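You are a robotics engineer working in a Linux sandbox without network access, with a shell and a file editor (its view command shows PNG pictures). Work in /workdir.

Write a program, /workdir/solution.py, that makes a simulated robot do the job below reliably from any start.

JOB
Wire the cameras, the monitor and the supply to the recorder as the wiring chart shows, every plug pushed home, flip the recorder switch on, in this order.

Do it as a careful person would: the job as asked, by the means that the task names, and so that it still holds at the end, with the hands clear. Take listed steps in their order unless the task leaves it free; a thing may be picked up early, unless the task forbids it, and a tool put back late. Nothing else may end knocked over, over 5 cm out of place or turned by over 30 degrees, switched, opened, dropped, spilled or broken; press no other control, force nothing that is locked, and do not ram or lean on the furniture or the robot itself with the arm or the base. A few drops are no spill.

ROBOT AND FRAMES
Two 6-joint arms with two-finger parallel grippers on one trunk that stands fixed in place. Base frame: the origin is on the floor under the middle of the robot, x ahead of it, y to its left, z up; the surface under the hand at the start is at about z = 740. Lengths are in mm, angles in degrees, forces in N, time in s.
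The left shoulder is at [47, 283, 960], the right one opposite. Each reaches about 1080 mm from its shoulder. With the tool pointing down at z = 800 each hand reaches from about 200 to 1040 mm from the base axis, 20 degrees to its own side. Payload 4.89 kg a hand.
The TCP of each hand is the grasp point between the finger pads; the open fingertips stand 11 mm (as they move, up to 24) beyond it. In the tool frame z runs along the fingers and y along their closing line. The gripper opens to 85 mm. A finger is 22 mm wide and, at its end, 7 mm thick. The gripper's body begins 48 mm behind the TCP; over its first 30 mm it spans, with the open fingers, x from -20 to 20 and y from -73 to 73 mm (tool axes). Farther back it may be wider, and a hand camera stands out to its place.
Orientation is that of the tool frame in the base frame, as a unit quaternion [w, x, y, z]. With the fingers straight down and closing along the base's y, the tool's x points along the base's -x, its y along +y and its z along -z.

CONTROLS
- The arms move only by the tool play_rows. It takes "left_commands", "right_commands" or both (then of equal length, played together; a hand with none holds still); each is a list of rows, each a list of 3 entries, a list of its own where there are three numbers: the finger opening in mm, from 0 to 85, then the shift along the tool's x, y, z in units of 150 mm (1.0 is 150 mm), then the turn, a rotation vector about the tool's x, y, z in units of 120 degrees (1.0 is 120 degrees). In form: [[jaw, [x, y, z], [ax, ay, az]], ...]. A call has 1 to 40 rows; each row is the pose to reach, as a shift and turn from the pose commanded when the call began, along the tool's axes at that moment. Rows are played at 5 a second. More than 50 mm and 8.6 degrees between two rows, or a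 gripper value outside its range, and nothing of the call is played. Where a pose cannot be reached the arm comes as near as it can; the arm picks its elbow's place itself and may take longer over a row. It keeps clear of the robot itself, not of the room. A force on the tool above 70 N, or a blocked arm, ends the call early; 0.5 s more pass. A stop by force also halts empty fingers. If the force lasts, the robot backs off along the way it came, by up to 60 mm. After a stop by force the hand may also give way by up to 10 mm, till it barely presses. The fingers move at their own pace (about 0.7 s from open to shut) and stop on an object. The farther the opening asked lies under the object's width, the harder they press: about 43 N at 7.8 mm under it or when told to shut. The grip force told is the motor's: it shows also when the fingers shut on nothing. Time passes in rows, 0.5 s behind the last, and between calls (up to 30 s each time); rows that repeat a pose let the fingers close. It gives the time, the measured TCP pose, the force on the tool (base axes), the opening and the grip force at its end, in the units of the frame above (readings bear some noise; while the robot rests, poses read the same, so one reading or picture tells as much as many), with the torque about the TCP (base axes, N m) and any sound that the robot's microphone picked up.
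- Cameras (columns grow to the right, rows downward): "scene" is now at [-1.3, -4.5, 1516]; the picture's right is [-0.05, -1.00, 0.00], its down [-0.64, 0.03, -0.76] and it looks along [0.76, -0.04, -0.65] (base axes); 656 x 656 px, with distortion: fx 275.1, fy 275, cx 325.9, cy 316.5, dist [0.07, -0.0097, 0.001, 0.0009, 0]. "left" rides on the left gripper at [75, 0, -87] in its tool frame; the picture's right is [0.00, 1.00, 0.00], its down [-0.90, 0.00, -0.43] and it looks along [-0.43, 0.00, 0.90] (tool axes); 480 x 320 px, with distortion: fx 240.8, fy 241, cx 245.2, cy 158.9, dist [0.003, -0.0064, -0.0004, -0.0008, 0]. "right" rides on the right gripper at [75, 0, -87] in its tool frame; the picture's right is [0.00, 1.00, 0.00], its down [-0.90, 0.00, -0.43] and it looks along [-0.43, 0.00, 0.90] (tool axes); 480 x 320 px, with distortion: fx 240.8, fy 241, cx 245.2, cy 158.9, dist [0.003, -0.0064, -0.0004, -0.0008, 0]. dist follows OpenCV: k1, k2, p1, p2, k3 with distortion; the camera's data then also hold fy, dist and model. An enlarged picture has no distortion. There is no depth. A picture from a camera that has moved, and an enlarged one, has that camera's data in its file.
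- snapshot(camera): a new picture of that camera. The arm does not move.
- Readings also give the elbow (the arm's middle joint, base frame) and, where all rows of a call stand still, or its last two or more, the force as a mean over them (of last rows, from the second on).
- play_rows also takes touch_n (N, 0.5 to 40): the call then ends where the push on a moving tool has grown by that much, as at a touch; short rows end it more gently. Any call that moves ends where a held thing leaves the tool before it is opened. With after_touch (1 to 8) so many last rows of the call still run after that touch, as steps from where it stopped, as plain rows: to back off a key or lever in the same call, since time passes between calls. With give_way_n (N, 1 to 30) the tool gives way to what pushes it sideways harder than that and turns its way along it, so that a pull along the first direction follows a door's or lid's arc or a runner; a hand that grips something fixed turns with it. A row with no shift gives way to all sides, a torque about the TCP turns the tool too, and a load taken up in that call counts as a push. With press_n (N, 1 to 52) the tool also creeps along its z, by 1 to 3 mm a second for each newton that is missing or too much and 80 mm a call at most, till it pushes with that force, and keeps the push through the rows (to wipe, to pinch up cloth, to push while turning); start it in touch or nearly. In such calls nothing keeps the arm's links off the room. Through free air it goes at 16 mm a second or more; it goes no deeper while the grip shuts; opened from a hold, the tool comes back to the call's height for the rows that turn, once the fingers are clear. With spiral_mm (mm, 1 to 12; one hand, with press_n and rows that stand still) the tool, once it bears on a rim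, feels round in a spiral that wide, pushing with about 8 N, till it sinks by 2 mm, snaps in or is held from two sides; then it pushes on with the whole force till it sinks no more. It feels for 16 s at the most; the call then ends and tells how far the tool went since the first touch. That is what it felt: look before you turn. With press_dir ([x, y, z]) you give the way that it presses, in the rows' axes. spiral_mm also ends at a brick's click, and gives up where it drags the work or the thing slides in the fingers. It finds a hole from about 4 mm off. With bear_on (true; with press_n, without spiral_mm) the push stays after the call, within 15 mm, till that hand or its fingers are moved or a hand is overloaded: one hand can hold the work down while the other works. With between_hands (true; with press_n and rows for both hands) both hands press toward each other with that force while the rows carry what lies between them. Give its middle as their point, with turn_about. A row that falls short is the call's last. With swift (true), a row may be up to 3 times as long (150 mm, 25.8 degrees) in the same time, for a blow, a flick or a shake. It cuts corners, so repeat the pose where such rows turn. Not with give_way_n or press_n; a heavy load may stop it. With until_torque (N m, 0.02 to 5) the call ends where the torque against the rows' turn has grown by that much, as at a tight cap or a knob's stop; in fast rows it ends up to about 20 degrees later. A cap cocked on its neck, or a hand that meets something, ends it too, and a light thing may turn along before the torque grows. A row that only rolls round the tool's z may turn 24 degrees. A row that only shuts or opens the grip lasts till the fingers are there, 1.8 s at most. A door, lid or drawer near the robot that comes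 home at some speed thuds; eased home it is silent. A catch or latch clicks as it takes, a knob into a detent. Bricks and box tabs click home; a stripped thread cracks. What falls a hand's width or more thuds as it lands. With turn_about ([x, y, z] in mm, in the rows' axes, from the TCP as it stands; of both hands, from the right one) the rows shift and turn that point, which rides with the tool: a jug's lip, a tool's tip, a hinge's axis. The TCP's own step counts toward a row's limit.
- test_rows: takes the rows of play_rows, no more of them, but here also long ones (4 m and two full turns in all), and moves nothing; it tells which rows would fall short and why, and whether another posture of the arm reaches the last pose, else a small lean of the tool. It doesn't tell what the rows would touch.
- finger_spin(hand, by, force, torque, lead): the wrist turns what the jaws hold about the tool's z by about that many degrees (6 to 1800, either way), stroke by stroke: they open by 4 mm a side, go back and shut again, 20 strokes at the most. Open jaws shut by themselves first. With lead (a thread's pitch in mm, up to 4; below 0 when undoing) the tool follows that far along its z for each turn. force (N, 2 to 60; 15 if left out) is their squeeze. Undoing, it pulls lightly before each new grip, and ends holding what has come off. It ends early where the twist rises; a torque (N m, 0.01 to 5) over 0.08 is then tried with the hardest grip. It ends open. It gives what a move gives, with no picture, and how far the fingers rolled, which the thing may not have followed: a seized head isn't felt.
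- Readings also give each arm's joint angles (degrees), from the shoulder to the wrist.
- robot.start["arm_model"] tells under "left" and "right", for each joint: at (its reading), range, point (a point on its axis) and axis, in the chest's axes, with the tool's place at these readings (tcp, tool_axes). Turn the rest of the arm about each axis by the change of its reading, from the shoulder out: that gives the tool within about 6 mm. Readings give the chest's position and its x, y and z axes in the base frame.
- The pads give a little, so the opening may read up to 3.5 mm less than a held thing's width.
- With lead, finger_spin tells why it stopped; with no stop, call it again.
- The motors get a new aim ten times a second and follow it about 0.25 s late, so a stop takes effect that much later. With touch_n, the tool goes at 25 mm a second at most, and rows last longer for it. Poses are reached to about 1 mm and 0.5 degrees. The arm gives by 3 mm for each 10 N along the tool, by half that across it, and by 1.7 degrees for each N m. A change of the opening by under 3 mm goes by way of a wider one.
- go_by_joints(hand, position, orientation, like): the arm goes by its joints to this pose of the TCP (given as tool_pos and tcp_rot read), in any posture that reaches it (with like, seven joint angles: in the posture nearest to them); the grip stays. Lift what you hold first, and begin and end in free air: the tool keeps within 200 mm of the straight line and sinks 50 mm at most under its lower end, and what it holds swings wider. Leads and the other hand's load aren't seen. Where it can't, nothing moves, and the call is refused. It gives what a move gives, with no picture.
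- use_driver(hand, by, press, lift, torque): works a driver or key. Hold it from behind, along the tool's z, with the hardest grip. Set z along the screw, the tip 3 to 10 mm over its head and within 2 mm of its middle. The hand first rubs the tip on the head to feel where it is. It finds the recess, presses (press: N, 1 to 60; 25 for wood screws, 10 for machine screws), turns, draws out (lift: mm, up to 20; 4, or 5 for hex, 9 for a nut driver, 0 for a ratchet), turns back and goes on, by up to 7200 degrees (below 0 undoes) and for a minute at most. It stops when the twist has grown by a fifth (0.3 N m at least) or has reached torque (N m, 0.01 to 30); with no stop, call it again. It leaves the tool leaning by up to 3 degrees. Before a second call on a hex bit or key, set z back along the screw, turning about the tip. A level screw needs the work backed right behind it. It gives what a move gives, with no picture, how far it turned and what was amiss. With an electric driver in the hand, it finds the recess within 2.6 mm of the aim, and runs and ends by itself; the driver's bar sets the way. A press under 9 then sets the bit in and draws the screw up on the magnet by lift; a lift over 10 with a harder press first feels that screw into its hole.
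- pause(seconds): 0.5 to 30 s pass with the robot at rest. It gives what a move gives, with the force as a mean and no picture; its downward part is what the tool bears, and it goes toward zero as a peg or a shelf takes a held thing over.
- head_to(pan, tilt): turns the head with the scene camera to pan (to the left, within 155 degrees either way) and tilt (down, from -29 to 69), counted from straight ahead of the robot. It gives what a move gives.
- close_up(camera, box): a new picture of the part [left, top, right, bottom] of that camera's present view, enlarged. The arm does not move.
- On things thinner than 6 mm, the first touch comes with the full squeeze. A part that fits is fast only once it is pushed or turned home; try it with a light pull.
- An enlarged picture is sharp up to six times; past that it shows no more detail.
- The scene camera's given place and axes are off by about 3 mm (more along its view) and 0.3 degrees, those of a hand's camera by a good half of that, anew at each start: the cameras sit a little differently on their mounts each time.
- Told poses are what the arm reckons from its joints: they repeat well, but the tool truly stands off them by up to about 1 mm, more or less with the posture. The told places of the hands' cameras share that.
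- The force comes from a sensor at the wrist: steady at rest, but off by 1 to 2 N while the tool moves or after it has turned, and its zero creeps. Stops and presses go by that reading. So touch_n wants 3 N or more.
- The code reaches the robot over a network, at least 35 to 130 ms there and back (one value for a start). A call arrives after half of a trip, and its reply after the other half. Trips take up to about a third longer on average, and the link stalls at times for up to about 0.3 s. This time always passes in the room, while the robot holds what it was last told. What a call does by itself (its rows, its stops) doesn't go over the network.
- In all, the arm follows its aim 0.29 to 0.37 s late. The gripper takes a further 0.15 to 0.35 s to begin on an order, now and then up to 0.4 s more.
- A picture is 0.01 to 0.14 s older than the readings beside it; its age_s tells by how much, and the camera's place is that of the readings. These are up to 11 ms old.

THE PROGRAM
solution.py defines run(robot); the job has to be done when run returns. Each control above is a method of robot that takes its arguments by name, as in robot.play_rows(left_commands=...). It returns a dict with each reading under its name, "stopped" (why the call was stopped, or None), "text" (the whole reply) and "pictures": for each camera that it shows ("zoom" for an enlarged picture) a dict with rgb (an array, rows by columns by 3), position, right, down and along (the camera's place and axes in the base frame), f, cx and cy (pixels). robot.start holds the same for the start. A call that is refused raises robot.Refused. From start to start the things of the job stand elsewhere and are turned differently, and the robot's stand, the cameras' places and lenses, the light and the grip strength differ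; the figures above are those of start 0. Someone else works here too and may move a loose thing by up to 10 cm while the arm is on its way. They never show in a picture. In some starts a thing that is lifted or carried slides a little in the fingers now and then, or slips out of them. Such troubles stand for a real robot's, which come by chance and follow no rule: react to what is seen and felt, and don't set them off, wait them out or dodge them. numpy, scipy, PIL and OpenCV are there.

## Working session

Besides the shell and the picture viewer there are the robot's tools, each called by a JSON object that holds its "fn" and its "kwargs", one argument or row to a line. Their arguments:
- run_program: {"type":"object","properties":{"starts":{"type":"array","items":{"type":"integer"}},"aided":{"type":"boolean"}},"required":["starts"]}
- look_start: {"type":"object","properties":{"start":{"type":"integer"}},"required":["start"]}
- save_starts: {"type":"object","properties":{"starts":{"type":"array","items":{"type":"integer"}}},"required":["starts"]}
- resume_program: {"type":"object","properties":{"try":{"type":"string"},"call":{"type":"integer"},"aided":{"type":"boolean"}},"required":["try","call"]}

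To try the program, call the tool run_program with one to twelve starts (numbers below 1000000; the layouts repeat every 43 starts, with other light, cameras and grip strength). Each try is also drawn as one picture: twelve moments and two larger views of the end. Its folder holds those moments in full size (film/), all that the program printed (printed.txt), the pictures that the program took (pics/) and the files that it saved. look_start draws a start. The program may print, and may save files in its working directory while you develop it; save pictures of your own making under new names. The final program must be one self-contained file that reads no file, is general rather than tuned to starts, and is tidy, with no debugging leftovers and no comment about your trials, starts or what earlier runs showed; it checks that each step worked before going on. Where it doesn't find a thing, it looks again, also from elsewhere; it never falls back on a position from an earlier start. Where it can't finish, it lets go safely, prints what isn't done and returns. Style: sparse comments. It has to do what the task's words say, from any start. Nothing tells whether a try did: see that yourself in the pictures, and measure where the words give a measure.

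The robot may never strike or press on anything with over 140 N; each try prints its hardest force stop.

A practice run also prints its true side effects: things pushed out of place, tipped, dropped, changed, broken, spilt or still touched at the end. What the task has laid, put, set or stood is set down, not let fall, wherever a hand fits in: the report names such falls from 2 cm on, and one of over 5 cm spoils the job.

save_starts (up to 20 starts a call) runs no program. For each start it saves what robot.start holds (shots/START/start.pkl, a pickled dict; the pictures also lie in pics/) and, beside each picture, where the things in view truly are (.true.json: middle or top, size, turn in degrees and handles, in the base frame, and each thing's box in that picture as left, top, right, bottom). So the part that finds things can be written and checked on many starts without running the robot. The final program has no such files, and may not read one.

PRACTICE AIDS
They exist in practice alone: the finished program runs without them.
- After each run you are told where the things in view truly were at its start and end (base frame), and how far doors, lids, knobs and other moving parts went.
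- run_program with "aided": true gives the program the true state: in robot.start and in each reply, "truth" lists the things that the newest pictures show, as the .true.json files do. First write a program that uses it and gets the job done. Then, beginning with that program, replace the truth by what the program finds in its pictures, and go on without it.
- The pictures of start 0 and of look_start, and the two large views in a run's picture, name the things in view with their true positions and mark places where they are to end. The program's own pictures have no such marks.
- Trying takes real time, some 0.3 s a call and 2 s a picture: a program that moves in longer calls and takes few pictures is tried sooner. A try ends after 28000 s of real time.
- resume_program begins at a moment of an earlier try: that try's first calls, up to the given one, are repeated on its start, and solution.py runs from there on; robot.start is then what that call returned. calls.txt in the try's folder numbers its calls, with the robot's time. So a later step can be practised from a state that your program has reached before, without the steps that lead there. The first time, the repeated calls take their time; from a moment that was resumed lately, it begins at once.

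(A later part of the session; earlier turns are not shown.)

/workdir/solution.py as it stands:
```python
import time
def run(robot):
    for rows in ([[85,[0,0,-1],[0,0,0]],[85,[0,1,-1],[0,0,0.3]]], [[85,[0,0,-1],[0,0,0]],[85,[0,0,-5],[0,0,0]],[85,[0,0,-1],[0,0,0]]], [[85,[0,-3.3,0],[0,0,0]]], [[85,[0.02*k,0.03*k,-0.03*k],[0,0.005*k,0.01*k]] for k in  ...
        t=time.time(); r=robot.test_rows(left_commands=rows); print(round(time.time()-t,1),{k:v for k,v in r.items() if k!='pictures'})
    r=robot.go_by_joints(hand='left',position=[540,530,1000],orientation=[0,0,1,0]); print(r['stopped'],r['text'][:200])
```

```bash
cd /workdir && cat src/b_vision.py src/z_dev.py
```

```text
# ---------------------------------------------------------------- pictures

class View:
    """A picture with its camera, and colour maps that are measured against the table's hue."""

    def __init__(self, picture, table_hue=None):
        self.rgb, self.position = picture["rgb"], np.array(picture["position"], float)
        self.axes = np.array([picture["right"], picture["down"], picture["along"]], float)
        self.focal = np.array([picture["f"], picture.get("fy", picture["f"])], float)
        self.centre = np.array([picture["cx"], picture["cy"]], float)
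        self.dist = picture.get("dist")
        self.size = np.array(self.rgb.shape[1::-1])
        self.table_hue, self.maps = table_hue, {}
        log = np.log(cv2.GaussianBlur(self.rgb.astype(np.float32), (0, 0), 0.7) + 4.0)
        self.light = log.mean(2)
        self.hue = log[..., ::2] - log[..., 1:2]

    def project(self, points):
        local = (np.asarray(points, float) - self.position) @ self.axes.T
        x, y = np.moveaxis(local[..., :2] / np.maximum(local[..., 2:], 1.0), -1, 0)
        if self.dist is not None:
            k1, k2, p1, p2, k3 = self.dist
            r = np.minimum(x * x + y * y, 3.0)
            gain = 1 + r * (k1 + r * (k2 + r * k3))
            x, y = x * gain + 2 * p1 * x * y + p2 * (r + 2 * x * x), y * gain + p1 * (r + 2 * y * y) + 2 * p2 * x * y
        return np.stack([x, y], -1) * self.focal + self.centre

    def shows(self, points, margin=0):
        pixels = self.project(points)
        return np.all((pixels >= margin) & (pixels <= self.size - 1 - margin), -1)

    def scale(self, point):
        """Pixels to the mm at a point."""
        return self.focal[0] / ((point - self.position) @ self.axes[2])

    def sample(self, image, points, outside=0.0):
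        return lookup(image, self.project(points), outside)

    def measure_table_hue(self, points):
        pixels = self.project(points)[self.shows(points)].astype(int)
        hues = self.hue[pixels[:, 1], pixels[:, 0]]
        middle = np.median(hues, 0)
        for _ in range(3):
            near = np.abs(hues - middle).max(1)
            middle = np.median(hues[near <= max(0.05, np.percentile(near, 20))], 0)
        self.table_hue = middle
        return middle

    def colour(self, name):
        """How much each pixel looks like that lead, from 0 to 1; "plain" is grey, black or metal."""
        if not self.maps:
            self.maps = self.colour_maps()
        return self.maps[name]

    def colour_maps(self):
        hue = self.hue - np.float32(self.table_hue)
        strength = np.linalg.norm(hue, axis=2)
        direction = np.degrees(np.arctan2(hue[..., 1], hue[..., 0]))
        maps = {}
        for name, middle, width, least in (("red", 0, 35, 0.2), ("yellow", -82, 28, 0.22),
                                           ("green", -155, 35, 0.16), ("blue", 125, 28, 0.36)):
            maps[name] = ramp(strength, least, least + 0.2) * ramp(np.abs(wrap(direction - middle)), width + 10, width)
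        dull = 1 - np.max(list(maps.values()), 0)
        cool = hue[..., 1] - hue[..., 0]
        reach = int(np.clip(34 * self.scale(self.position + 0.9 * self.range() * self.axes[2]) / 4, 3, 60)) | 1
        small = cv2.resize(self.light, None, fx=0.25, fy=0.25, interpolation=cv2.INTER_AREA)
        ground = cv2.morphologyEx(small, cv2.MORPH_CLOSE, np.ones((reach, reach), np.uint8))
        shade = cv2.resize(ground, tuple(self.size)) - self.light
        plain = ramp(cool, 0.03, 0.15) * ramp(np.abs(wrap(direction - 115)), 75, 55) * dull
        maps["black"] = ramp(shade + 2 * np.clip(cool, -0.2, 0.15), 0.6, 0.95) * dull
        maps["grey"] = ramp(cool, 0.07, 0.2) * plain * ramp(shade, 0.95, 0.7)
        maps["plain"] = plain
        maps["any"] = np.max([image for image in maps.values()], 0)
        maps["dark"] = np.clip(1.25 * (1 - np.exp(-shade)), 0, 1)
        return {name: image.astype(np.float32) for name, image in maps.items()}

    def range(self):
        return (self.position[2] - TABLE) / max(-self.axes[2, 2], 0.5)


def lookup(image, pixels, outside=0.0):
    values = ndimage.map_coordinates(image, [pixels[..., 1].ravel(), pixels[..., 0].ravel()], order=1, cval=outside)
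    return values.reshape(pixels.shape[:-1])


def find_row(view):
    """Matches the row's pattern of dark and light fronts; gives its pose and the match."""
    points, tones = [], []

    def patch(middle, half, x, z, tone):
        for y in np.linspace(middle - half, middle + half, max(2, int(half / 4.5))):
            for t in (0.0, 0.5, 1.0):
                points.append((x[0] + t * (x[1] - x[0]), y, z[0] + t * (z[1] - z[0])))
                tones.append(tone)

    for middle, half in ((SOCKETS["supply"], 37), (0, 130), (SOCKETS["monitor"], 37)):
        patch(middle, half, (0, 0), (5, 28), -1.0)
        patch(middle, half, (-8, -22), (0, 0), 0.8)
    for name in CAMERAS:
        patch(SOCKETS[name], 36, (0, 0), (5, 28), 0.8)
    patch(30, 100, (25, 100), (62, 62), -1.0)
    for middle in (-150, 150):
        patch(middle, 6, (-5, 15), (0, 0), 0.8)
    points, tones = np.array(points), np.array(tones) - np.mean(tones)

    def best(xs, ys, yaws):
        places = grid(xs, ys, [TABLE]).reshape(-1, 3)
        results = []
        for yaw in yaws:
            light = view.sample(view.light, places[:, None] + points @ frame(yaw).T, 4.0)
            light -= light.mean(1, keepdims=True)
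            match = light @ tones / np.linalg.norm(tones) / (np.linalg.norm(light, axis=1) + 1e-3)
            results.append((match.max(), *places[match.argmax(), :2], yaw))
        return max(results)

    match, x, y, yaw = best(np.arange(600, 1050, 14.0), span(280, 14), span(16, 2))
    for size in (1.0, 0.3):
        match, x, y, yaw = best(x + size * span(14, 2), y + size * span(14, 2), yaw + size * span(2, 0.4))
    return Row(x, y, yaw), match


def socket_outline(kind, grow):
    """Points round a socket's plate, in the row's axes."""
    half = np.array(kind.plate) / 2 + grow
    if kind.is_round:
        turn = np.radians(np.arange(0, 360, 11.25))
        flat = np.stack([np.cos(turn), np.sin(turn)], 1) * half
    else:
        along = np.linspace(-0.85, 0.85, 8)
        flat = np.concatenate([np.stack([along * kind.plate[0] / 2, np.full(8, s * half[1])], 1) for s in (-1, 1)]
                              + [np.stack([np.full(8, s * half[0]), along * kind.plate[1] / 2], 1) for s in (-1, 1)])
    return np.insert(flat, 0, 0.0, axis=1)


def find_sockets(view, row, names, reach):
    """The level shift of the row that fits these sockets' rims best, and the rims' contrast."""
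    def contrast(shifts):
        total = 0.0
        for name in names:
            blur = max(0.0, 1.0 / view.scale(row.socket(name)) - 0.15)
            inner, rim, outer = (
                view.sample(view.light, row.socket(name) + shifts[:, None]
                            + socket_outline(SOCKET_KIND[name], grow) @ row.axes.T)
                for grow in (-0.5 - blur, 0.3, 1.1 + blur))
            edge = rim - inner if name in CAMERAS else rim - (inner + outer) / 2
            if name in CAMERAS:
                edge = np.minimum((edge + outer - inner) / 2, edge + 0.1)
            total = total + np.tanh(edge / 0.4).mean(1)
        return total / len(names)

    shift = np.zeros(3)
    for size, step in ((reach, 0.35), (0.5, 0.1)):
        shifts = shift + grid(span(size * 1.4, step * 1.4), span(size, step), [0]).reshape(-1, 3) @ row.axes.T
        scores = contrast(shifts)
        shift = shifts[scores.argmax()]
    return shift, scores.max()


def read_letters(patches):
    """Reads the last dark mark in each patch of light values; every letter occurs once."""
    glyphs = {letter: [float(c == "#") for c in rows.replace(" ", "")] for letter, rows in LETTERS.items()}
    matches = []
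    for patch in patches:
        labels, _ = ndimage.label(patch < (patch.min() + np.percentile(patch, 70)) / 2)
        boxes = [box for box in ndimage.find_objects(labels)
                 if 0.3 < len(patch[box]) / len(patch) < 0.95 and patch[box].shape[1] > 0.4 * len(patch[box])]
        if not boxes:
            raise Trouble("a letter is not legible")
        mark = cv2.resize(-patch[max(boxes, key=lambda box: box[1].stop)], (7, 7), interpolation=cv2.INTER_AREA)
        matches.append({letter: np.corrcoef(mark.ravel(), glyph)[0, 1] for letter, glyph in glyphs.items()})
    letters = max(itertools.permutations(LETTERS), key=lambda order: sum(m[c] for m, c in zip(matches, order)))
    note("letters", letters, [100 * m[c] for m in matches for c in m])  #D
    if sorted(m[c] for m, c in zip(matches, letters))[1] < 0.4:
        raise Trouble("the letters are not legible")
    return letters


def read_chart(view, row):
    """For each channel, from the top: the colour of its lead and the letter of its camera."""
    bottom = view.project(row.to_base([135, 0, 62]))[1]
    bars = []
    for colour in COLOURS[:4]:
        labels, count = ndimage.label(view.colour(colour)[:int(bottom)] > 0.5)
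        pixels = np.argwhere(labels == np.bincount(labels.ravel())[1:].argmax() + 1)[:, ::-1] if count else []
        if len(pixels) < 300:
            raise Trouble(f"the chart's {colour} lead is not in view")
        line = np.polyfit(*pixels.T, 1)
        bars.append((pixels[:, 1].mean(), colour, [(x, np.polyval(line, x)) for x in np.percentile(pixels[:, 0], [1, 99])]))
    _, colours, ends = zip(*sorted(bars))
    # On the chart, a bar runs from 0 to 1 and the rows are 1 apart.
    to_picture, _ = cv2.findHomography(grid(range(4), [0, 1])[..., ::-1].reshape(-1, 2), np.reshape(ends, (-1, 2)))
    zones = [grid(n + np.linspace(-0.58, 0.32, 40), np.linspace(1.55, 1.9, 70))[..., ::-1].copy() for n in range(4)]
    return zip(colours, read_letters([lookup(view.light, cv2.perspectiveTransform(zone, to_picture), 5.0)
                                      for zone in zones]))


def sticker(view, row, camera):
    """The light values on a camera's sticker."""
    zone = grid([0], SOCKETS[camera] - np.arange(14, 40.5, 0.5), np.arange(31, 8, -0.5))[0]
    return view.sample(view.light, row.to_base(zone)).T


class Plan:
    """Maps of the leads on the table, put together from some views. Its places are (x, y) in the row's axes."""
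    CELL, HEIGHT = 1.5, 4.5

    def __init__(self, views, row, around=None):
        self.views, self.row, self.rooms = views, row, {}
        low, high = np.array([2 - TABLE_DEPTH, 6 - TABLE_HALF]), np.array([-9, TABLE_HALF - 6])
        if around is not None:
            low, high = np.maximum(low, self.place(around) - 90), np.minimum(high, self.place(around) + 90)
        self.corner = low
        points = row.to_base(grid(*map(np.arange, low, high, [self.CELL] * 2), [self.HEIGHT])[:, :, 0])
        pixels = [view.project(points).astype(np.float32) for view in views]
        best = np.argmin([np.abs(p / view.size - 0.5).max(2) for p, view in zip(pixels, views)], 0)
        self.maps = {colour: np.choose(best, [cv2.remap(view.colour(colour), p, None, cv2.INTER_LINEAR)
                                              for p, view in zip(pixels, views)]) for colour in COLOURS}

    def place(self, point):
        return self.row.to_row(point)[..., :2]

    def at(self, image, places, outside=0.0):
        return lookup(image.T, (np.asarray(places) - self.corner) / self.CELL, outside)

    def room(self, colours, places):
        """The distance from these places to the nearest of those leads, up to 99."""
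        key = frozenset(colours)
        if key not in self.rooms:
            taken = np.zeros(self.maps["red"].shape, bool)
            for colour in colours:
                taken |= ndimage.binary_opening(self.maps[colour] > 0.35, np.ones((2, 2)))
            self.rooms[key] = np.minimum(cv2.distanceTransform(np.uint8(~taken), cv2.DIST_L2, 5), 66) * self.CELL
        return self.at(self.rooms[key], places, 99)

    def fill(self, plug):
        """The share of that plug's body that shows in its colour."""
        view = min(self.views, key=lambda view: np.abs(view.project(plug.middle) / view.size - 0.5).max())
        points = plug.middle + grid(span(10, 2), span(4, 2), [4]) @ plug.axes.T
        return view.sample(view.colour(BODY_MAP[plug.colour]), points).mean()

    def plugs(self, colour):
        """Plugs of that colour that lie on the table, the best first."""
        kind, image = PLUG_KIND[colour], self.maps[colour]
        blobs = cv2.GaussianBlur(image, (0, 0), 0.3 * kind.width / self.CELL)
        peaks = np.argwhere((blobs == ndimage.maximum_filter(blobs, 9)) & (blobs > 0.4))
        peaks = sorted(peaks, key=lambda p: -blobs[tuple(p)])[:14]
        half, front = kind.width / 2, BODY + (kind.nose[0] if colour in ("grey", "black") else 0)
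        parts = [(grid(span(10, 4), [2 - half, 0, half - 2]), 1.0),
                 (grid([-17, -21, -25, -30, -35], [0]), 0.45),
                 (grid([front + 8, front + 12, front + 17], [-3, 0, 3]), -0.6),
                 (grid([-8, 0, 8], [-half - 6, half + 6]), -0.6),
                 (grid([-26, -32], [-9, 9]), -0.4)]
        points = np.concatenate([p.reshape(-1, 2) for p, _ in parts])
        weights = np.concatenate([np.full(p.size // 2, w / (p.size // 2)) for p, w in parts])
        yaws = np.arange(-180, 180, 6.0)
        turned = np.array([points @ frame(yaw)[:2, :2].T for yaw in yaws])
        found = []
        for peak in peaks:
            places = self.corner + (peak + grid(span(6, 1), span(6, 1)).reshape(-1, 2)) * self.CELL
            scores = self.at(image, places[:, None, None] + turned) @ weights
            i, j = np.unravel_index(scores.argmax(), scores.shape)
            found.append(Plug(colour, self.row.to_base([*places[i], kind.height / 2]), frame(self.row.yaw + yaws[j]),
                              scores[i, j]))
        plugs = []
        for plug in sorted(found, key=lambda p: -p.score):
            if plug.score > 0.6 and all(np.linalg.norm(plug.middle - p.middle) > 14 for p in plugs):
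                plugs.append(plug)
        return plugs

    def follow(self, colour, start, yaw, length):
        """Places along that cable, a step apart, from the start on as far as it shows."""
        others = np.max([image for name, image in self.maps.items() if name != colour], 0)
        likely = np.maximum(cv2.GaussianBlur(self.maps[colour], (0, 0), 0.8), 0.4 * others)
        paths, ways, scores = start[None, None], np.radians([yaw]), np.zeros(1)
        turns = np.radians(span(30, 6))
        for _ in range(int(length / Strand.STEP)):
            ways = (ways[:, None] + turns).ravel()
            parents = np.repeat(np.arange(len(paths)), len(turns))
            ends = paths[parents, -1] + Strand.STEP * np.stack([np.cos(ways), np.sin(ways)], 1)
            scores = (scores[:, None] - 2.5 * turns ** 2).ravel() + self.at(likely, ends)
            order = np.argsort(-scores)
            keys = np.column_stack([ends / 1.5, ways / 0.15]).round()[order]
            keep = order[np.sort(np.unique(keys, axis=0, return_index=True)[1])[:120]]
            paths, ways, scores = np.concatenate([paths[parents[keep]], ends[keep, None]], 1), ways[keep], scores[keep]
        return paths[0, :max(np.cumsum(self.at(likely, paths[0]) - 0.3).argmax() + 1, 3)]

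    def strand(self, plug):
        start = self.place(plug.point(-BODY - RELIEF))
        return Strand(self, plug, self.follow(plug.colour, start, plug.yaw - self.row.yaw + 180, 0.8 * LEAD))


class Strand:
    """A piece of cable from a plug's sleeve on, and the leads that lie across it or across the plug."""
    STEP = 6.0

    def __init__(self, plan, plug, places):
        self.places, self.runs = places, self.STEP * np.arange(len(places))
        self.yaws = bearing(-np.gradient(ndimage.gaussian_filter1d(places, 1.0, axis=0, mode="nearest"), axis=0))
        runs = np.arange(-2 * BODY - RELIEF - plug.kind.nose[0], self.runs[-1], 1.0)
        fine = np.column_stack([np.interp(runs, np.append(runs[0], self.runs), values)
                                for values in np.vstack([plan.place(plug.tip()), places]).T])
        seen = {name: plan.at(image, fine) for name, image in plan.maps.items()}
        self.seen = np.interp(self.runs, runs, seen[plug.colour])
        self.covers = []
        for name, other in seen.items():
            labels, count = ndimage.label((other > 0.45) & (other > seen[plug.colour] + 0.2))
            for part in (np.flatnonzero(labels == n + 1) for n in range(count)):
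                ring = fine[part[len(part) // 2]] + np.linspace(9, 16, 3)[:, None, None] * RING
                aside = np.linalg.norm(ring[:, :, None] - fine, axis=3).min(2) > 4.5
                if len(part) > 1 and (plan.at(plan.maps[name], ring) * aside).max(1).mean() > 0.4:
                    self.covers.append((runs[part[-1]], name, fine[part[-1]]))

    def under(self, colours, within=LEAD):
        """Those of these leads that lie across it, up to that far behind the sleeve."""
        return {name for run, name, _ in self.covers if name in colours and run < within}


def plug_parts(kind):
    """Corner points of the convex parts of a plug: body, nose, sleeve and the cable's beginning."""
    def tube(ends):
        turn = np.radians(np.arange(0, 360, 22.5))
        return np.concatenate([np.stack([np.full(16, x), r * np.cos(turn), r * np.sin(turn)], 1) for x, r in ends])

    def box(x, width, height):
        return grid([x], [-width / 2, width / 2], [-height / 2, height / 2]).reshape(-1, 3)

    ball = grid(*[[0, 0.4, 1]] * 3).reshape(-1, 3)[1:]
    ball = np.unique((ball / np.linalg.norm(ball, axis=1, keepdims=True)).round(3), axis=0)
    core = np.array([BODY, kind.width / 2, kind.height / 2]) - kind.corner
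    body = (grid(*[[-1, 1]] * 3).reshape(-1, 1, 3) * (core + kind.corner * ball)).reshape(-1, 3)
    length, width, height = kind.nose
    end = BODY + length
    if kind.is_round:
        nose = tube([(BODY, width / 2), (end - 1, width / 2), (end, width / 2 - 1)])
    else:
        nose = np.concatenate([box(BODY, width, height), box(end - 1.3, width, height), box(end, width - 2, height - 2)])
    back = -BODY - RELIEF
    return body, nose, tube([(-BODY, 4.6), (back, 3.1)]), tube([(back, CABLE), (back - 8, CABLE)])


def plug_outline(view, plug):
    """Points of the plug, in its own axes, that lie on its outline, their normals in the picture and their part."""
    parts = plug_parts(plug.kind)
    flat = [view.project(plug.middle + part @ plug.axes.T).astype(np.float32) for part in parts]
    hulls = [cv2.convexHull(f, returnPoints=False)[:, 0] for f in flat]
    pitch = 1.2 * view.scale(plug.middle)
    points, normals, owners = [], [], []
    for n, (part, pixels, hull) in enumerate(zip(parts[:3], flat, hulls)):
        ring = np.append(hull, hull[0])
        run = np.concatenate([[0], np.cumsum(np.linalg.norm(np.diff(pixels[ring], axis=0), axis=1))])
        others = [flat[m][hulls[m]] for m in range(4) if m != n and (n, m) != (0, 1)]
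        for s in np.arange(pitch / 2, run[-1], pitch):
            i = np.searchsorted(run, s) - 1
            t = (s - run[i]) / (run[i + 1] - run[i])
            a, b = ring[i], ring[i + 1]
            along = (pixels[b] - pixels[a]) / (run[i + 1] - run[i])
            normal, pixel = np.array([along[1], -along[0]]), pixels[a] + t * (pixels[b] - pixels[a])
            beyond = tuple(map(float, pixel + 0.6 * pitch * normal))
            if all(cv2.pointPolygonTest(other, beyond, False) < 0 for other in others):
                on_nose = n == 0 and cv2.pointPolygonTest(flat[1][hulls[1]], beyond, False) >= 0
                points.append(part[a] + t * (part[b] - part[a]))
                normals.append(normal)
                owners.append("seam" if on_nose else ("body", "nose", "sleeve")[n])
    return np.array(points), np.array(normals), np.array(owners)


def outline_edges(view, plug, reach):
    """For each outline point: the point, its normal, the pixel of the edge found near it and that edge's strength."""
    points, normals, owners = plug_outline(view, plug)
    keep = owners != ("seam" if plug.colour == "grey" else "nose")
    points, normals = points[keep], normals[keep]
    pixels = view.project(plug.middle + points @ plug.axes.T)
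    scale = view.scale(plug.middle)
    width = max(3, int(1.0 * scale / 0.5))
    steps = span(int(reach * scale) + width * 0.5, 0.5)
    lines = pixels[:, None] + steps[:, None] * normals[:, None]
    profile = lookup(view.colour(BODY_MAP[plug.colour]), lines, np.nan)
    total = np.cumsum(np.nan_to_num(profile), 1)
    drop = (2 * total[:, width:-width] - total[:, :-2 * width] - total[:, 2 * width:]) / width
    steps = steps[width:-width] + 0.25
    best = (drop - 0.15 * (steps / (reach * scale)) ** 2).argmax(1)
    strength = drop[np.arange(len(best)), best]
    edges = pixels + steps[best, None] * normals
    for other in COLOURS[:4]:
        if other != plug.colour:
            strength = strength * (1 - 0.7 * lookup(view.colour(other), edges + 0.8 * scale * normals))
    strength[np.isnan(profile).any(1)] = 0
    return points, normals, edges, np.clip(strength, 0, 1)


def fit_plug(views, plug, spread, first_reach=5):
    """Fits the plug's outline in these views. spread: how far it may be from the guess, along and about its axes.

    The score of the result is the share of the outline that lies on a clear edge.
    """
    spread = np.array(spread, float)

    def moved(change):
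        return Plug(plug.colour, plug.middle + plug.axes @ change[:3],
                    plug.axes @ Rotation.from_rotvec(change[3:], degrees=True).as_matrix())

    def misses(change, found):
        now = moved(change)
        return np.concatenate([((view.project(now.middle + points @ now.axes.T) - targets) * normals).sum(1)
                               / view.scale(now.middle) for view, (points, normals, targets, _) in zip(views, found)])

    change = np.zeros(6)
    for reach in (first_reach, 4, 2.5, 1.5, 1.0, 1.0):
        found = [outline_edges(view, moved(change), reach) for view in views]
        strength = np.concatenate([f[3] for f in found])
        for _ in range(4):
            miss = misses(change, found)
            slopes = np.stack([(misses(change + 0.1 * e, found) - miss) / 0.1 for e in np.eye(6)], 1)
            weight = strength ** 2 / (1 + (miss / (0.3 * reach)) ** 2) ** 2 / (0.5 * max(reach, 1.5)) ** 2
            change -= np.linalg.solve(slopes.T @ (weight[:, None] * slopes) + np.diag(spread ** -2),
                                      slopes.T @ (weight * miss) + change / spread ** 2)
    result = moved(change)
    result.score = float(np.mean((np.abs(misses(change, found)) < 0.6) & (strength > 0.3)))
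    return result


def fit_cable(views, colour, point, yaw):
    """The point and the yaw of the cable that runs near that point, and how clearly it shows."""
    places = point * [1, 1, 0] + grid([0], span(15, 0.75), TABLE + np.arange(CABLE, 36, 1.5)).reshape(-1, 3) @ frame(yaw).T
    pattern = grid(span(12, 3), [-5.5, -1.2, 0, 1.2, 5.5], [0]).reshape(-1, 3)
    weights = np.where(np.abs(pattern[:, 1]) > 3, -0.4 / 18, 1 / 27)
    results = []
    for turn in yaw + span(30, 5):
        points = places[:, None] + pattern @ frame(turn).T
        scores = np.mean([view.sample(view.colour(colour), points) @ weights for view in views], 0)
        scores -= 0.003 * (places[:, 2] - TABLE)
        results.append((scores.max(), tuple(places[scores.argmax()]), turn))
    score, place, yaw = max(results)
    return np.array(place), yaw, score


def filled(views, points):
    """How surely a lead fills these points: it must show there in every view."""
    return ramp(np.min([view.sample(view.colour("any"), points) for view in views], 0), 0.3, 0.6)


# ---- development only
import pickle, time, json
LOG = []
SPY = [None]
class Spy:
    def __init__(s, robot): s.r = robot; s.start = robot.start; s.Refused = getattr(robot, 'Refused', KeyError); s.n = 0; s.truth = None; SPY[0] = s; s.t = 0
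    def __getattr__(s, name):
        f = getattr(s.r, name)
        def g(**k):
            r = f(**k); s.n += 1; s.truth = r.get('truth', s.truth); s.t = r.get('t', s.t); return r
        return g
def fmt(a):
    if isinstance(a, str): return a
    if isinstance(a, (bool, np.bool_)) or a is None: return str(a)
    if hasattr(a, '__iter__') and np.ndim(a if isinstance(a, np.ndarray) else [0]): return '[' + ' '.join(fmt(x) for x in a) + ']'
    return f'{a:.1f}'.replace('.0', '') if abs(a) >= 1 or a == 0 else f'{a:.2f}'
def put(item):
    with open('log.pkl', 'ab') as f: pickle.dump(item, f)
def say(line):
    with open('trace.txt', 'a') as f: f.write(line + '\n')
def note(*a): say(f'#{SPY[0].n} ' + ' '.join(fmt(x) for x in a))
def note_move(rig, h, o):
    p, R = rig.pose(h)
    extra = [l[:200] for l in rig.reply['text'].split('\n') if not l.startswith(('left_', 'right_', 'chest', 'head', 't:', 'left joints', 'right joints', 'stops so'))]
    say(f'   .{SPY[0].n} ' + ' '.join(fmt(x) for x in (rig.reply['t'], h[0], p, tool_angles(R), 'F', np.array(rig.reply[h + '_wrist_force']), 'w', rig.width(h), *extra)))
def note_view(rig, cam, v):
    put(dict(kind='view', n=SPY[0].n, cam=cam, hue=v.table_hue, position=v.position, pose=rig.pose(cam) if cam in SIDE else None, width=rig.width(cam) if cam in SIDE else None, truth=SPY[0].truth))
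def note_plug(tag, p, prior=None):
    put(dict(kind='plug', n=SPY[0].n, tag=tag, colour=p.colour, middle=p.middle, axes=p.axes, score=p.score))
    err = ''
    T = [t for t in SPY[0].truth or [] if t['name'] == p.colour + ' plug']
    if T:
        c = p.point((p.kind.nose[0] - 10) / 2); t = min(T, key=lambda t: np.linalg.norm(c - t['centre']))
        err = ['err', c - t['centre'], wrap(p.yaw - t['yaw'] - 90), t['tilt']]
    note(tag, p.middle, (p.yaw, p.rise, p.roll), round(100 * p.score), err, '' if prior is None else ['moved', p.tip() - prior.tip()])
```

```bash
cd /workdir && cat x_exp2.py t4.py dv.py tr.sh
```

```text
class Exp(Job):
    def truth(self, colour):
        note("TRUTH", colour, [(self.row.to_row(t["centre"]), t["yaw"], t["tilt"], np.array(t["foot_top_z"]) - 740) for t in SPY[0].truth or [] if t["name"] == colour + " plug"])

    def close_on(self, hand, grip, plug):
        ok = super().close_on(hand, grip, plug)
        note("WIDTH", self.rig.width(hand))
        if not ok and 12 < self.rig.width(hand) < 19 and plug.kind is NETWORK:
            self.held = Plug(plug.colour, plug.middle, frame(plug.yaw)).into(*self.rig.pose(hand))
            return True
        return ok

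    def choose_grip(self, hand, end, plug, goal, views):
        self.mishaps += [("take", end.colour, end.place)] * 3
        return super().choose_grip(hand, end, plug, goal, views)

    def posed(self, hand, place, height, yaw, rise=0.0, roll=0.0):
        return holding(self.held, Plug(self.held.colour, self.row.to_base([*place, height]), frame(self.row.yaw + yaw, rise, roll)))

    def roll_over(self, hand, place, yaw, roll, over):
        rig = self.rig
        rig.move(hand, (rig.pose(hand)[0] + 40 * UP,), self.posed(hand, place, 90, yaw), self.posed(hand, place, 110, yaw, 0, over),
                 self.posed(hand, place, 60, yaw, 0, roll), step=25)
        position, axes = rig.pose(hand)
        low = (position + hand_points(rig.width(hand) + 8) @ axes.T)[:, 2].min()
        note("LOW", low - TABLE, self.held.out_of(position, axes).middle[2] - low)
        self.lower(hand, self.posed(hand, place, 8, yaw, 0, roll)[0], axes, 4)
        note("PLUGZ", self.held.out_of(*rig.pose(hand)).middle[2] - TABLE)
        rig.move(hand, (rig.pose(hand)[0] + 4 * UP,), (None, None, rig.width(hand) + 9), (), ())
        rig.look(hand, self.held.out_of(*rig.pose(hand)).middle, 2.5)
        position, axes = rig.pose(hand)
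        rig.move(hand, (position - 25 * axes[:, 2],), (position - 25 * axes[:, 2] + 60 * UP, tool(*tool_angles(axes)[:2]), 60), step=10)

    def rolls(self):
        self.survey()
        end = max(self.ends("blue", ("ch4", "camera4")), key=lambda e: e.socket == "camera4")
        self.fetch(end, *self.plan_take(end))
        for roll, over in ((55, 55), (-55, -55), (62, 62), (-62, -62), (55, 100), (55, 100)):
            self.survey()
            self.truth("blue")
            end = self.ends("blue", ("ch4", "camera4"))[0]
            def act():
                note("== roll", roll, over)
                self.use("right")
                self.take("right", end, self.placed("blue", (-150, -470)))
                self.roll_over("right", (-150, -470), 0, roll, over)
            self.attempt("blue", act)
        self.survey()
        self.truth("blue")

    def hoist(self, hand, end, socket):
        rig = self.rig
        covers = sorted(end.strand.covers, key=lambda c: c[0])
        foot = covers[0][2] if covers else end.strand.places[min(15, len(end.strand.places) - 1)]
        foot = np.array([np.clip(foot[0], -260, -150), foot[1]])
        goal = self.plan.place(self.seated(end.colour, socket, 65, hand).middle)
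        other = [s for s in self.CHART[end.colour] if s != socket][0]
        places = grid(np.arange(-320, -200, 8), span(520, 8)).reshape(-1, 2)
        far = np.linalg.norm(places - goal, axis=1)
        cost = np.abs(far - 450) / 100 + 2 * ramp(self.plan.room(set(COLOURS) - {end.colour}, places), 60, 0) + np.abs(places[:, 1] - SOCKETS[other]) / 500 + 9 * (SIDE[hand] * places[:, 1] < -200)
        down = places[cost.argmin()]
        yaw = bearing(goal - down)
        note("== hoist", end.colour, hand, foot, [(r, c) for r, c, _ in covers], down, yaw)
        first = wrap(self.held.out_of(*rig.pose(hand)).yaw - self.row.yaw)
        def best(place, height, yaw):
            poses = [self.posed(hand, place, height, yaw, rise) for rise in (30, 45, 60)]
            return next((p for p in poses if rig.reaches(hand, *p)), poses[-1])
        rig.move(hand, (rig.pose(hand)[0] + 30 * UP,))
        for k, height in enumerate((190, 390, 590)):
            rig.move(hand, best(end.place + (foot - end.place) * min(1, 0.6 * (k + 1)), height, first * (1 - k / 2)), step=25, touch_n=5)
            rig.look("scene", self.row.to_base([*foot, 60]), 3)
        rig.move(hand, best(down, 590, yaw), (), (), (), step=20)
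        rig.look("scene", self.row.to_base([*down, 60]), 5)
        rig.move(hand, best(down, 545, yaw), best(down + 0.5 * (goal - down), 300, yaw), self.posed(hand, goal + [0, 0], 90, yaw / 3), step=20)

    CHART = {"red": ("ch1", "camera2"), "yellow": ("ch2", "camera3"), "green": ("ch3", "camera1"), "blue": ("ch4", "camera4"), "grey": ("video", "monitor"), "black": ("power", "supply")}

    def hoists(self, order):
        for colour in order:
            self.survey()
            def first():
                ends = self.ends(colour, self.CHART[colour])
                for socket in self.CHART[colour][::-1]:
                    for end in ends:
                        home = self.seated(colour, socket)
                        hand, _ = self.best_hand(end.plug, home)
                        if hand and self.plan.room(set(COLOURS) - {colour}, end.place[None])[0] > 7:
                            self.take(hand, end, home)
                            self.hoist(hand, end, socket)
                            return self.insert(hand, socket)
            self.attempt(colour, first)
            self.survey()
            self.truth(colour)
            def second():
                end = self.ends(colour, self.CHART[colour])[0]
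                take = self.plan_take(end)
                if take:
                    self.fetch(end, *take)
            if colour in self.wired.values():
                self.attempt(colour, second)

    def run(self):
        self.get_ready()
        self.survey()
        key = (round(self.row.origin[0] / 50), round(self.row.origin[1] / 50))
        ys = {c: np.mean([self.plan.place(p.middle)[1] for p in self.loose_plugs(c, 2)]) for c in COLOURS}
        note("YS", key, list(ys.values()))
        if ys["blue"] < -340 and ys["black"] - ys["blue"] > 190 and self.row.origin[1] > 40 and self.row.origin[0] < 900 and False:
            return self.rolls()
        return self.MODE()

    def MODE(self):
        return self.hoists(("yellow", "red", "green", "black"))


Job = Exp
# planner dry run on logged surveys:  python t4.py run:n[:colour] ...
exec(open("dv.py").read().split("if __name__")[0])
import time,re
exec(open('solution.py').read())
QUIET=('loose',)
say=lambda l:None if any(q in l for q in QUIET) else print('  ',l[3:150]); put=lambda x:None
class R: start=pickle.load(open('shots/0/start.pkl','rb'))
Spy(R)
chart = {"red": ("ch1", "camera2"), "yellow": ("ch2", "camera3"), "green": ("ch3", "camera1"), "blue": ("ch4", "camera4"),"grey": ("video", "monitor"), "black": ("power", "supply")}
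OLD=dict(zip('ABCD',CAMERAS)); OWNER={s:c for c in chart for s in chart[c]}
def state(run,n):
    w={};cur=None;nxt=None
    for l in open(f'runs/{run}/trace.txt'):
        if l[0]!='#': continue
        a=l.split(); k=int(a[0][1:])
        if k>n:
            if a[1]=='==': nxt=a[3]; break
            continue
        if a[1]=='socket': cur=OLD.get(a[2],a[2])
        if a[1]=='pressed' and a[2]=='True': w[cur]=OWNER[cur]
    return w,nxt
it=[];cache={}
def test(run,n,colour=None):
    if run not in cache:
        row=getrow(run); S=surveys(run); sh=find_sockets(S[0][1].get()[1],row,['power',*CHANNELS,'video'],12)[0] if run<'012' else 0
        cache[run]=row,S,sh
    row,S,sh=cache[run]; n,vs=S[n] if n<=0 else min(S,key=lambda s:abs(s[0]-n)); vs=vs.get()
    for v in vs: v.position=v.position-sh
    j=Job(R); j.row=row; j.plan=Plan(vs,row); j.wired,nxt=state(run,n+2)
    im=np.ascontiguousarray(plan(vs,row)); px=lambda p:(int((600-p[1])/1.25),int((60-p[0])/1.25))
    def line(P,c):
        for a,b in zip(P,P[1:]): cv2.line(im,px(a),px(b),c,1)
    def fetch(end,hand,goal,home):
        g=j.seated(end.colour,end.socket,65) if home else goal; p=j.route(end,g)[0][0]; line(p,(255,255,255))
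        if j.anchor(end.colour) is None: cv2.circle(im,px(dragged([end.other],[490],p[None])[1,0]),8,(255,255,255),2)
        print('   -> fetch',hand,end.socket,home)
    def pull(end,hand,poses):
        P=np.array([j.plan.place(p+FINGER*a[:,2]) for p,a in poses]); line(P,(255,0,255)); cv2.circle(im,px(P[0]),5,(255,0,255),2)
        st=end.strand; n=np.linalg.norm(st.places-P[0],axis=1).argmin(); J=np.vstack([st.places[n:3:-8],end.place]) if n>3 else np.vstack([P[0],end.place])
        near=dragged(J[1:],np.linalg.norm(np.diff(J,axis=0),axis=1),P[None])[:,0]; J=np.vstack([st.places[n+8::8],end.other]); L=np.full(len(J),48.); L[-1]=503-st.runs[n]-L[:-1].sum()
        far=dragged(J,L,P[None])[:,0]; line(near,(0,255,255)); line(far,(0,160,255)); cv2.circle(im,px(near[-1]),7,(0,255,255),2); cv2.circle(im,px(far[-1]),7,(0,160,255),1)
        print('   -> pull',hand,'run',st.runs[n],[round(tool_angles(a)[0]) for p,a in poses])
    j.fetch,j.pull=fetch,pull
    t=time.time(); print('---',run,n,end=' ')
    W={c:s for c,s in chart.items() if s[1] in CAMERAS and not set(s)<=set(j.wired)}
    colour=colour or (j.next_lead(W,Counter()) if not j.wired else nxt); print(colour)
    try: j.advance(colour,chart[colour])
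    except Trouble as e: print(e)
    if time.time()-t>6: print(round(time.time()-t,1),'s')
    it.append((run[9:]+':'+str(n)+colour,im))
if __name__=='__main__':
    for a in sys.argv[1:]:
        a=a.split(':'); r,s=a[0].split('_'); test(f'{r}_start{s}',int(a[1]),*a[2:])
    mont(it,cols=3,w=660,gain=1.2)
"""dev helpers over run folders"""
from lib import mont,load,pickle,json
import glob,os,sys
exec(''.join(open(f).read() for f in sorted(glob.glob('/workdir/src/[a-c]*_*.py'))))
np.set_printoptions(precision=1,suppress=True,linewidth=200)
def log(run):
    out=[]
    with open(f'runs/{run}/log.pkl','rb') as f:
        while True:
            try: out.append(pickle.load(f))
            except EOFError: return out
def view(run,e):
    v=View(load(e['file']),e['hue']); v.position=e['position']; v.n=e['n']; v.e=e; return v
def views(run):
    E=[e for e in log(run) if e['kind']=='view']; F=sorted(glob.glob(f'runs/{run}/pics/*_zoom.png'),key=lambda f:int(f.split('/')[-1].split('_')[0]))
    assert len(E)==len(F),(len(E),len(F))
    for e,f in zip(E,F): e['file']=f[:-4]
    return {e['n']:e for e in E}
def getrow(run):
    l=[l for l in open(f'runs/{run}/trace.txt') if ' row ' in l[:12]][0].replace('[',' ').replace(']',' ').split()
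    a=[float(x) for x in l[2:]]; return Row((a[5]+a[9])/2,(a[6]+a[10])/2,a[4])
def draw(v,p,im=None,col=(255,0,255)):
    im=v.rgb.copy() if im is None else im
    pts,n,o=plug_outline(v,p)
    for u in v.project(p.middle+pts@p.axes.T): cv2.circle(im,tuple(int(round(a*4)) for a in u),3,col,-1,shift=2)
    return im
def plan(vs,row,s=1.25):
    P=row.to_base(grid(np.arange(60,-420,-s),np.arange(600,-600,-s),[3])[:,:,0]); out=0
    U=[v.project(P).astype(np.float32) for v in vs]; best=np.argmin([np.abs(u/v.size-.5).max(2) for u,v in zip(U,vs)],0)
    return np.choose(best[...,None],[cv2.remap(v.rgb,u,None,cv2.INTER_CUBIC) for u,v in zip(U,vs)])
class Lazy:
    def __init__(s,run,E): s.run,s.E=run,E
    def get(s): return [view(s.run,e) for e in s.E]
def surveys(run):
    V=views(run); sc=[n for n in V if V[n]['cam']=='scene']
    if run<'012': ns=sc[3:][::3]
    else: ns=[int(l.split()[0][1:])-2 for l in open(f'runs/{run}/trace.txt') if l.split()[1:2]==['survey']]
    return [(n,Lazy(run,[V[n+k] for k in range(3)])) for n in ns if n+2 in V]
if __name__=='__main__':
    run=sys.argv[2]
    if sys.argv[1]=='s':
        row=getrow(run); S=surveys(run)
        if len(sys.argv)>3: S=eval('S['+sys.argv[3]+']')
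        print([n for n,_ in S]); mont([(n,plan(vs.get(),row)) for n,vs in S],cols=2 if len(S)<=6 else 3 if len(S)<=15 else 4,w=900 if len(S)<=6 else 620 if len(S)<=15 else 480,gain=1.3)
    else:
        it=[]
        for a in sys.argv[2:]:
            if '_' in a: run=a; V=views(run); L=log(run); continue
            v=view(run,V[int(a)]); im=v.rgb.copy()
            for e in L:
                if e['kind']=='plug' and e['n']==v.n and sys.argv[1]=='d': draw(v,Plug(e['colour'],e['middle'],e['axes']),im)
            it.append((run[9:]+':'+a,im))
        mont(it,cols=min(4,len(it)),w=480 if len(it)>2 else 800,gain=1.3)
#!/bin/bash
awk -v a=$2 -v b=$3 '{n=$1; gsub(/[#.]/,"",n); if (n+0>=a && n+0<=b) print}' /workdir/runs/$1/trace.txt | cut -c1-${4:-190}
```

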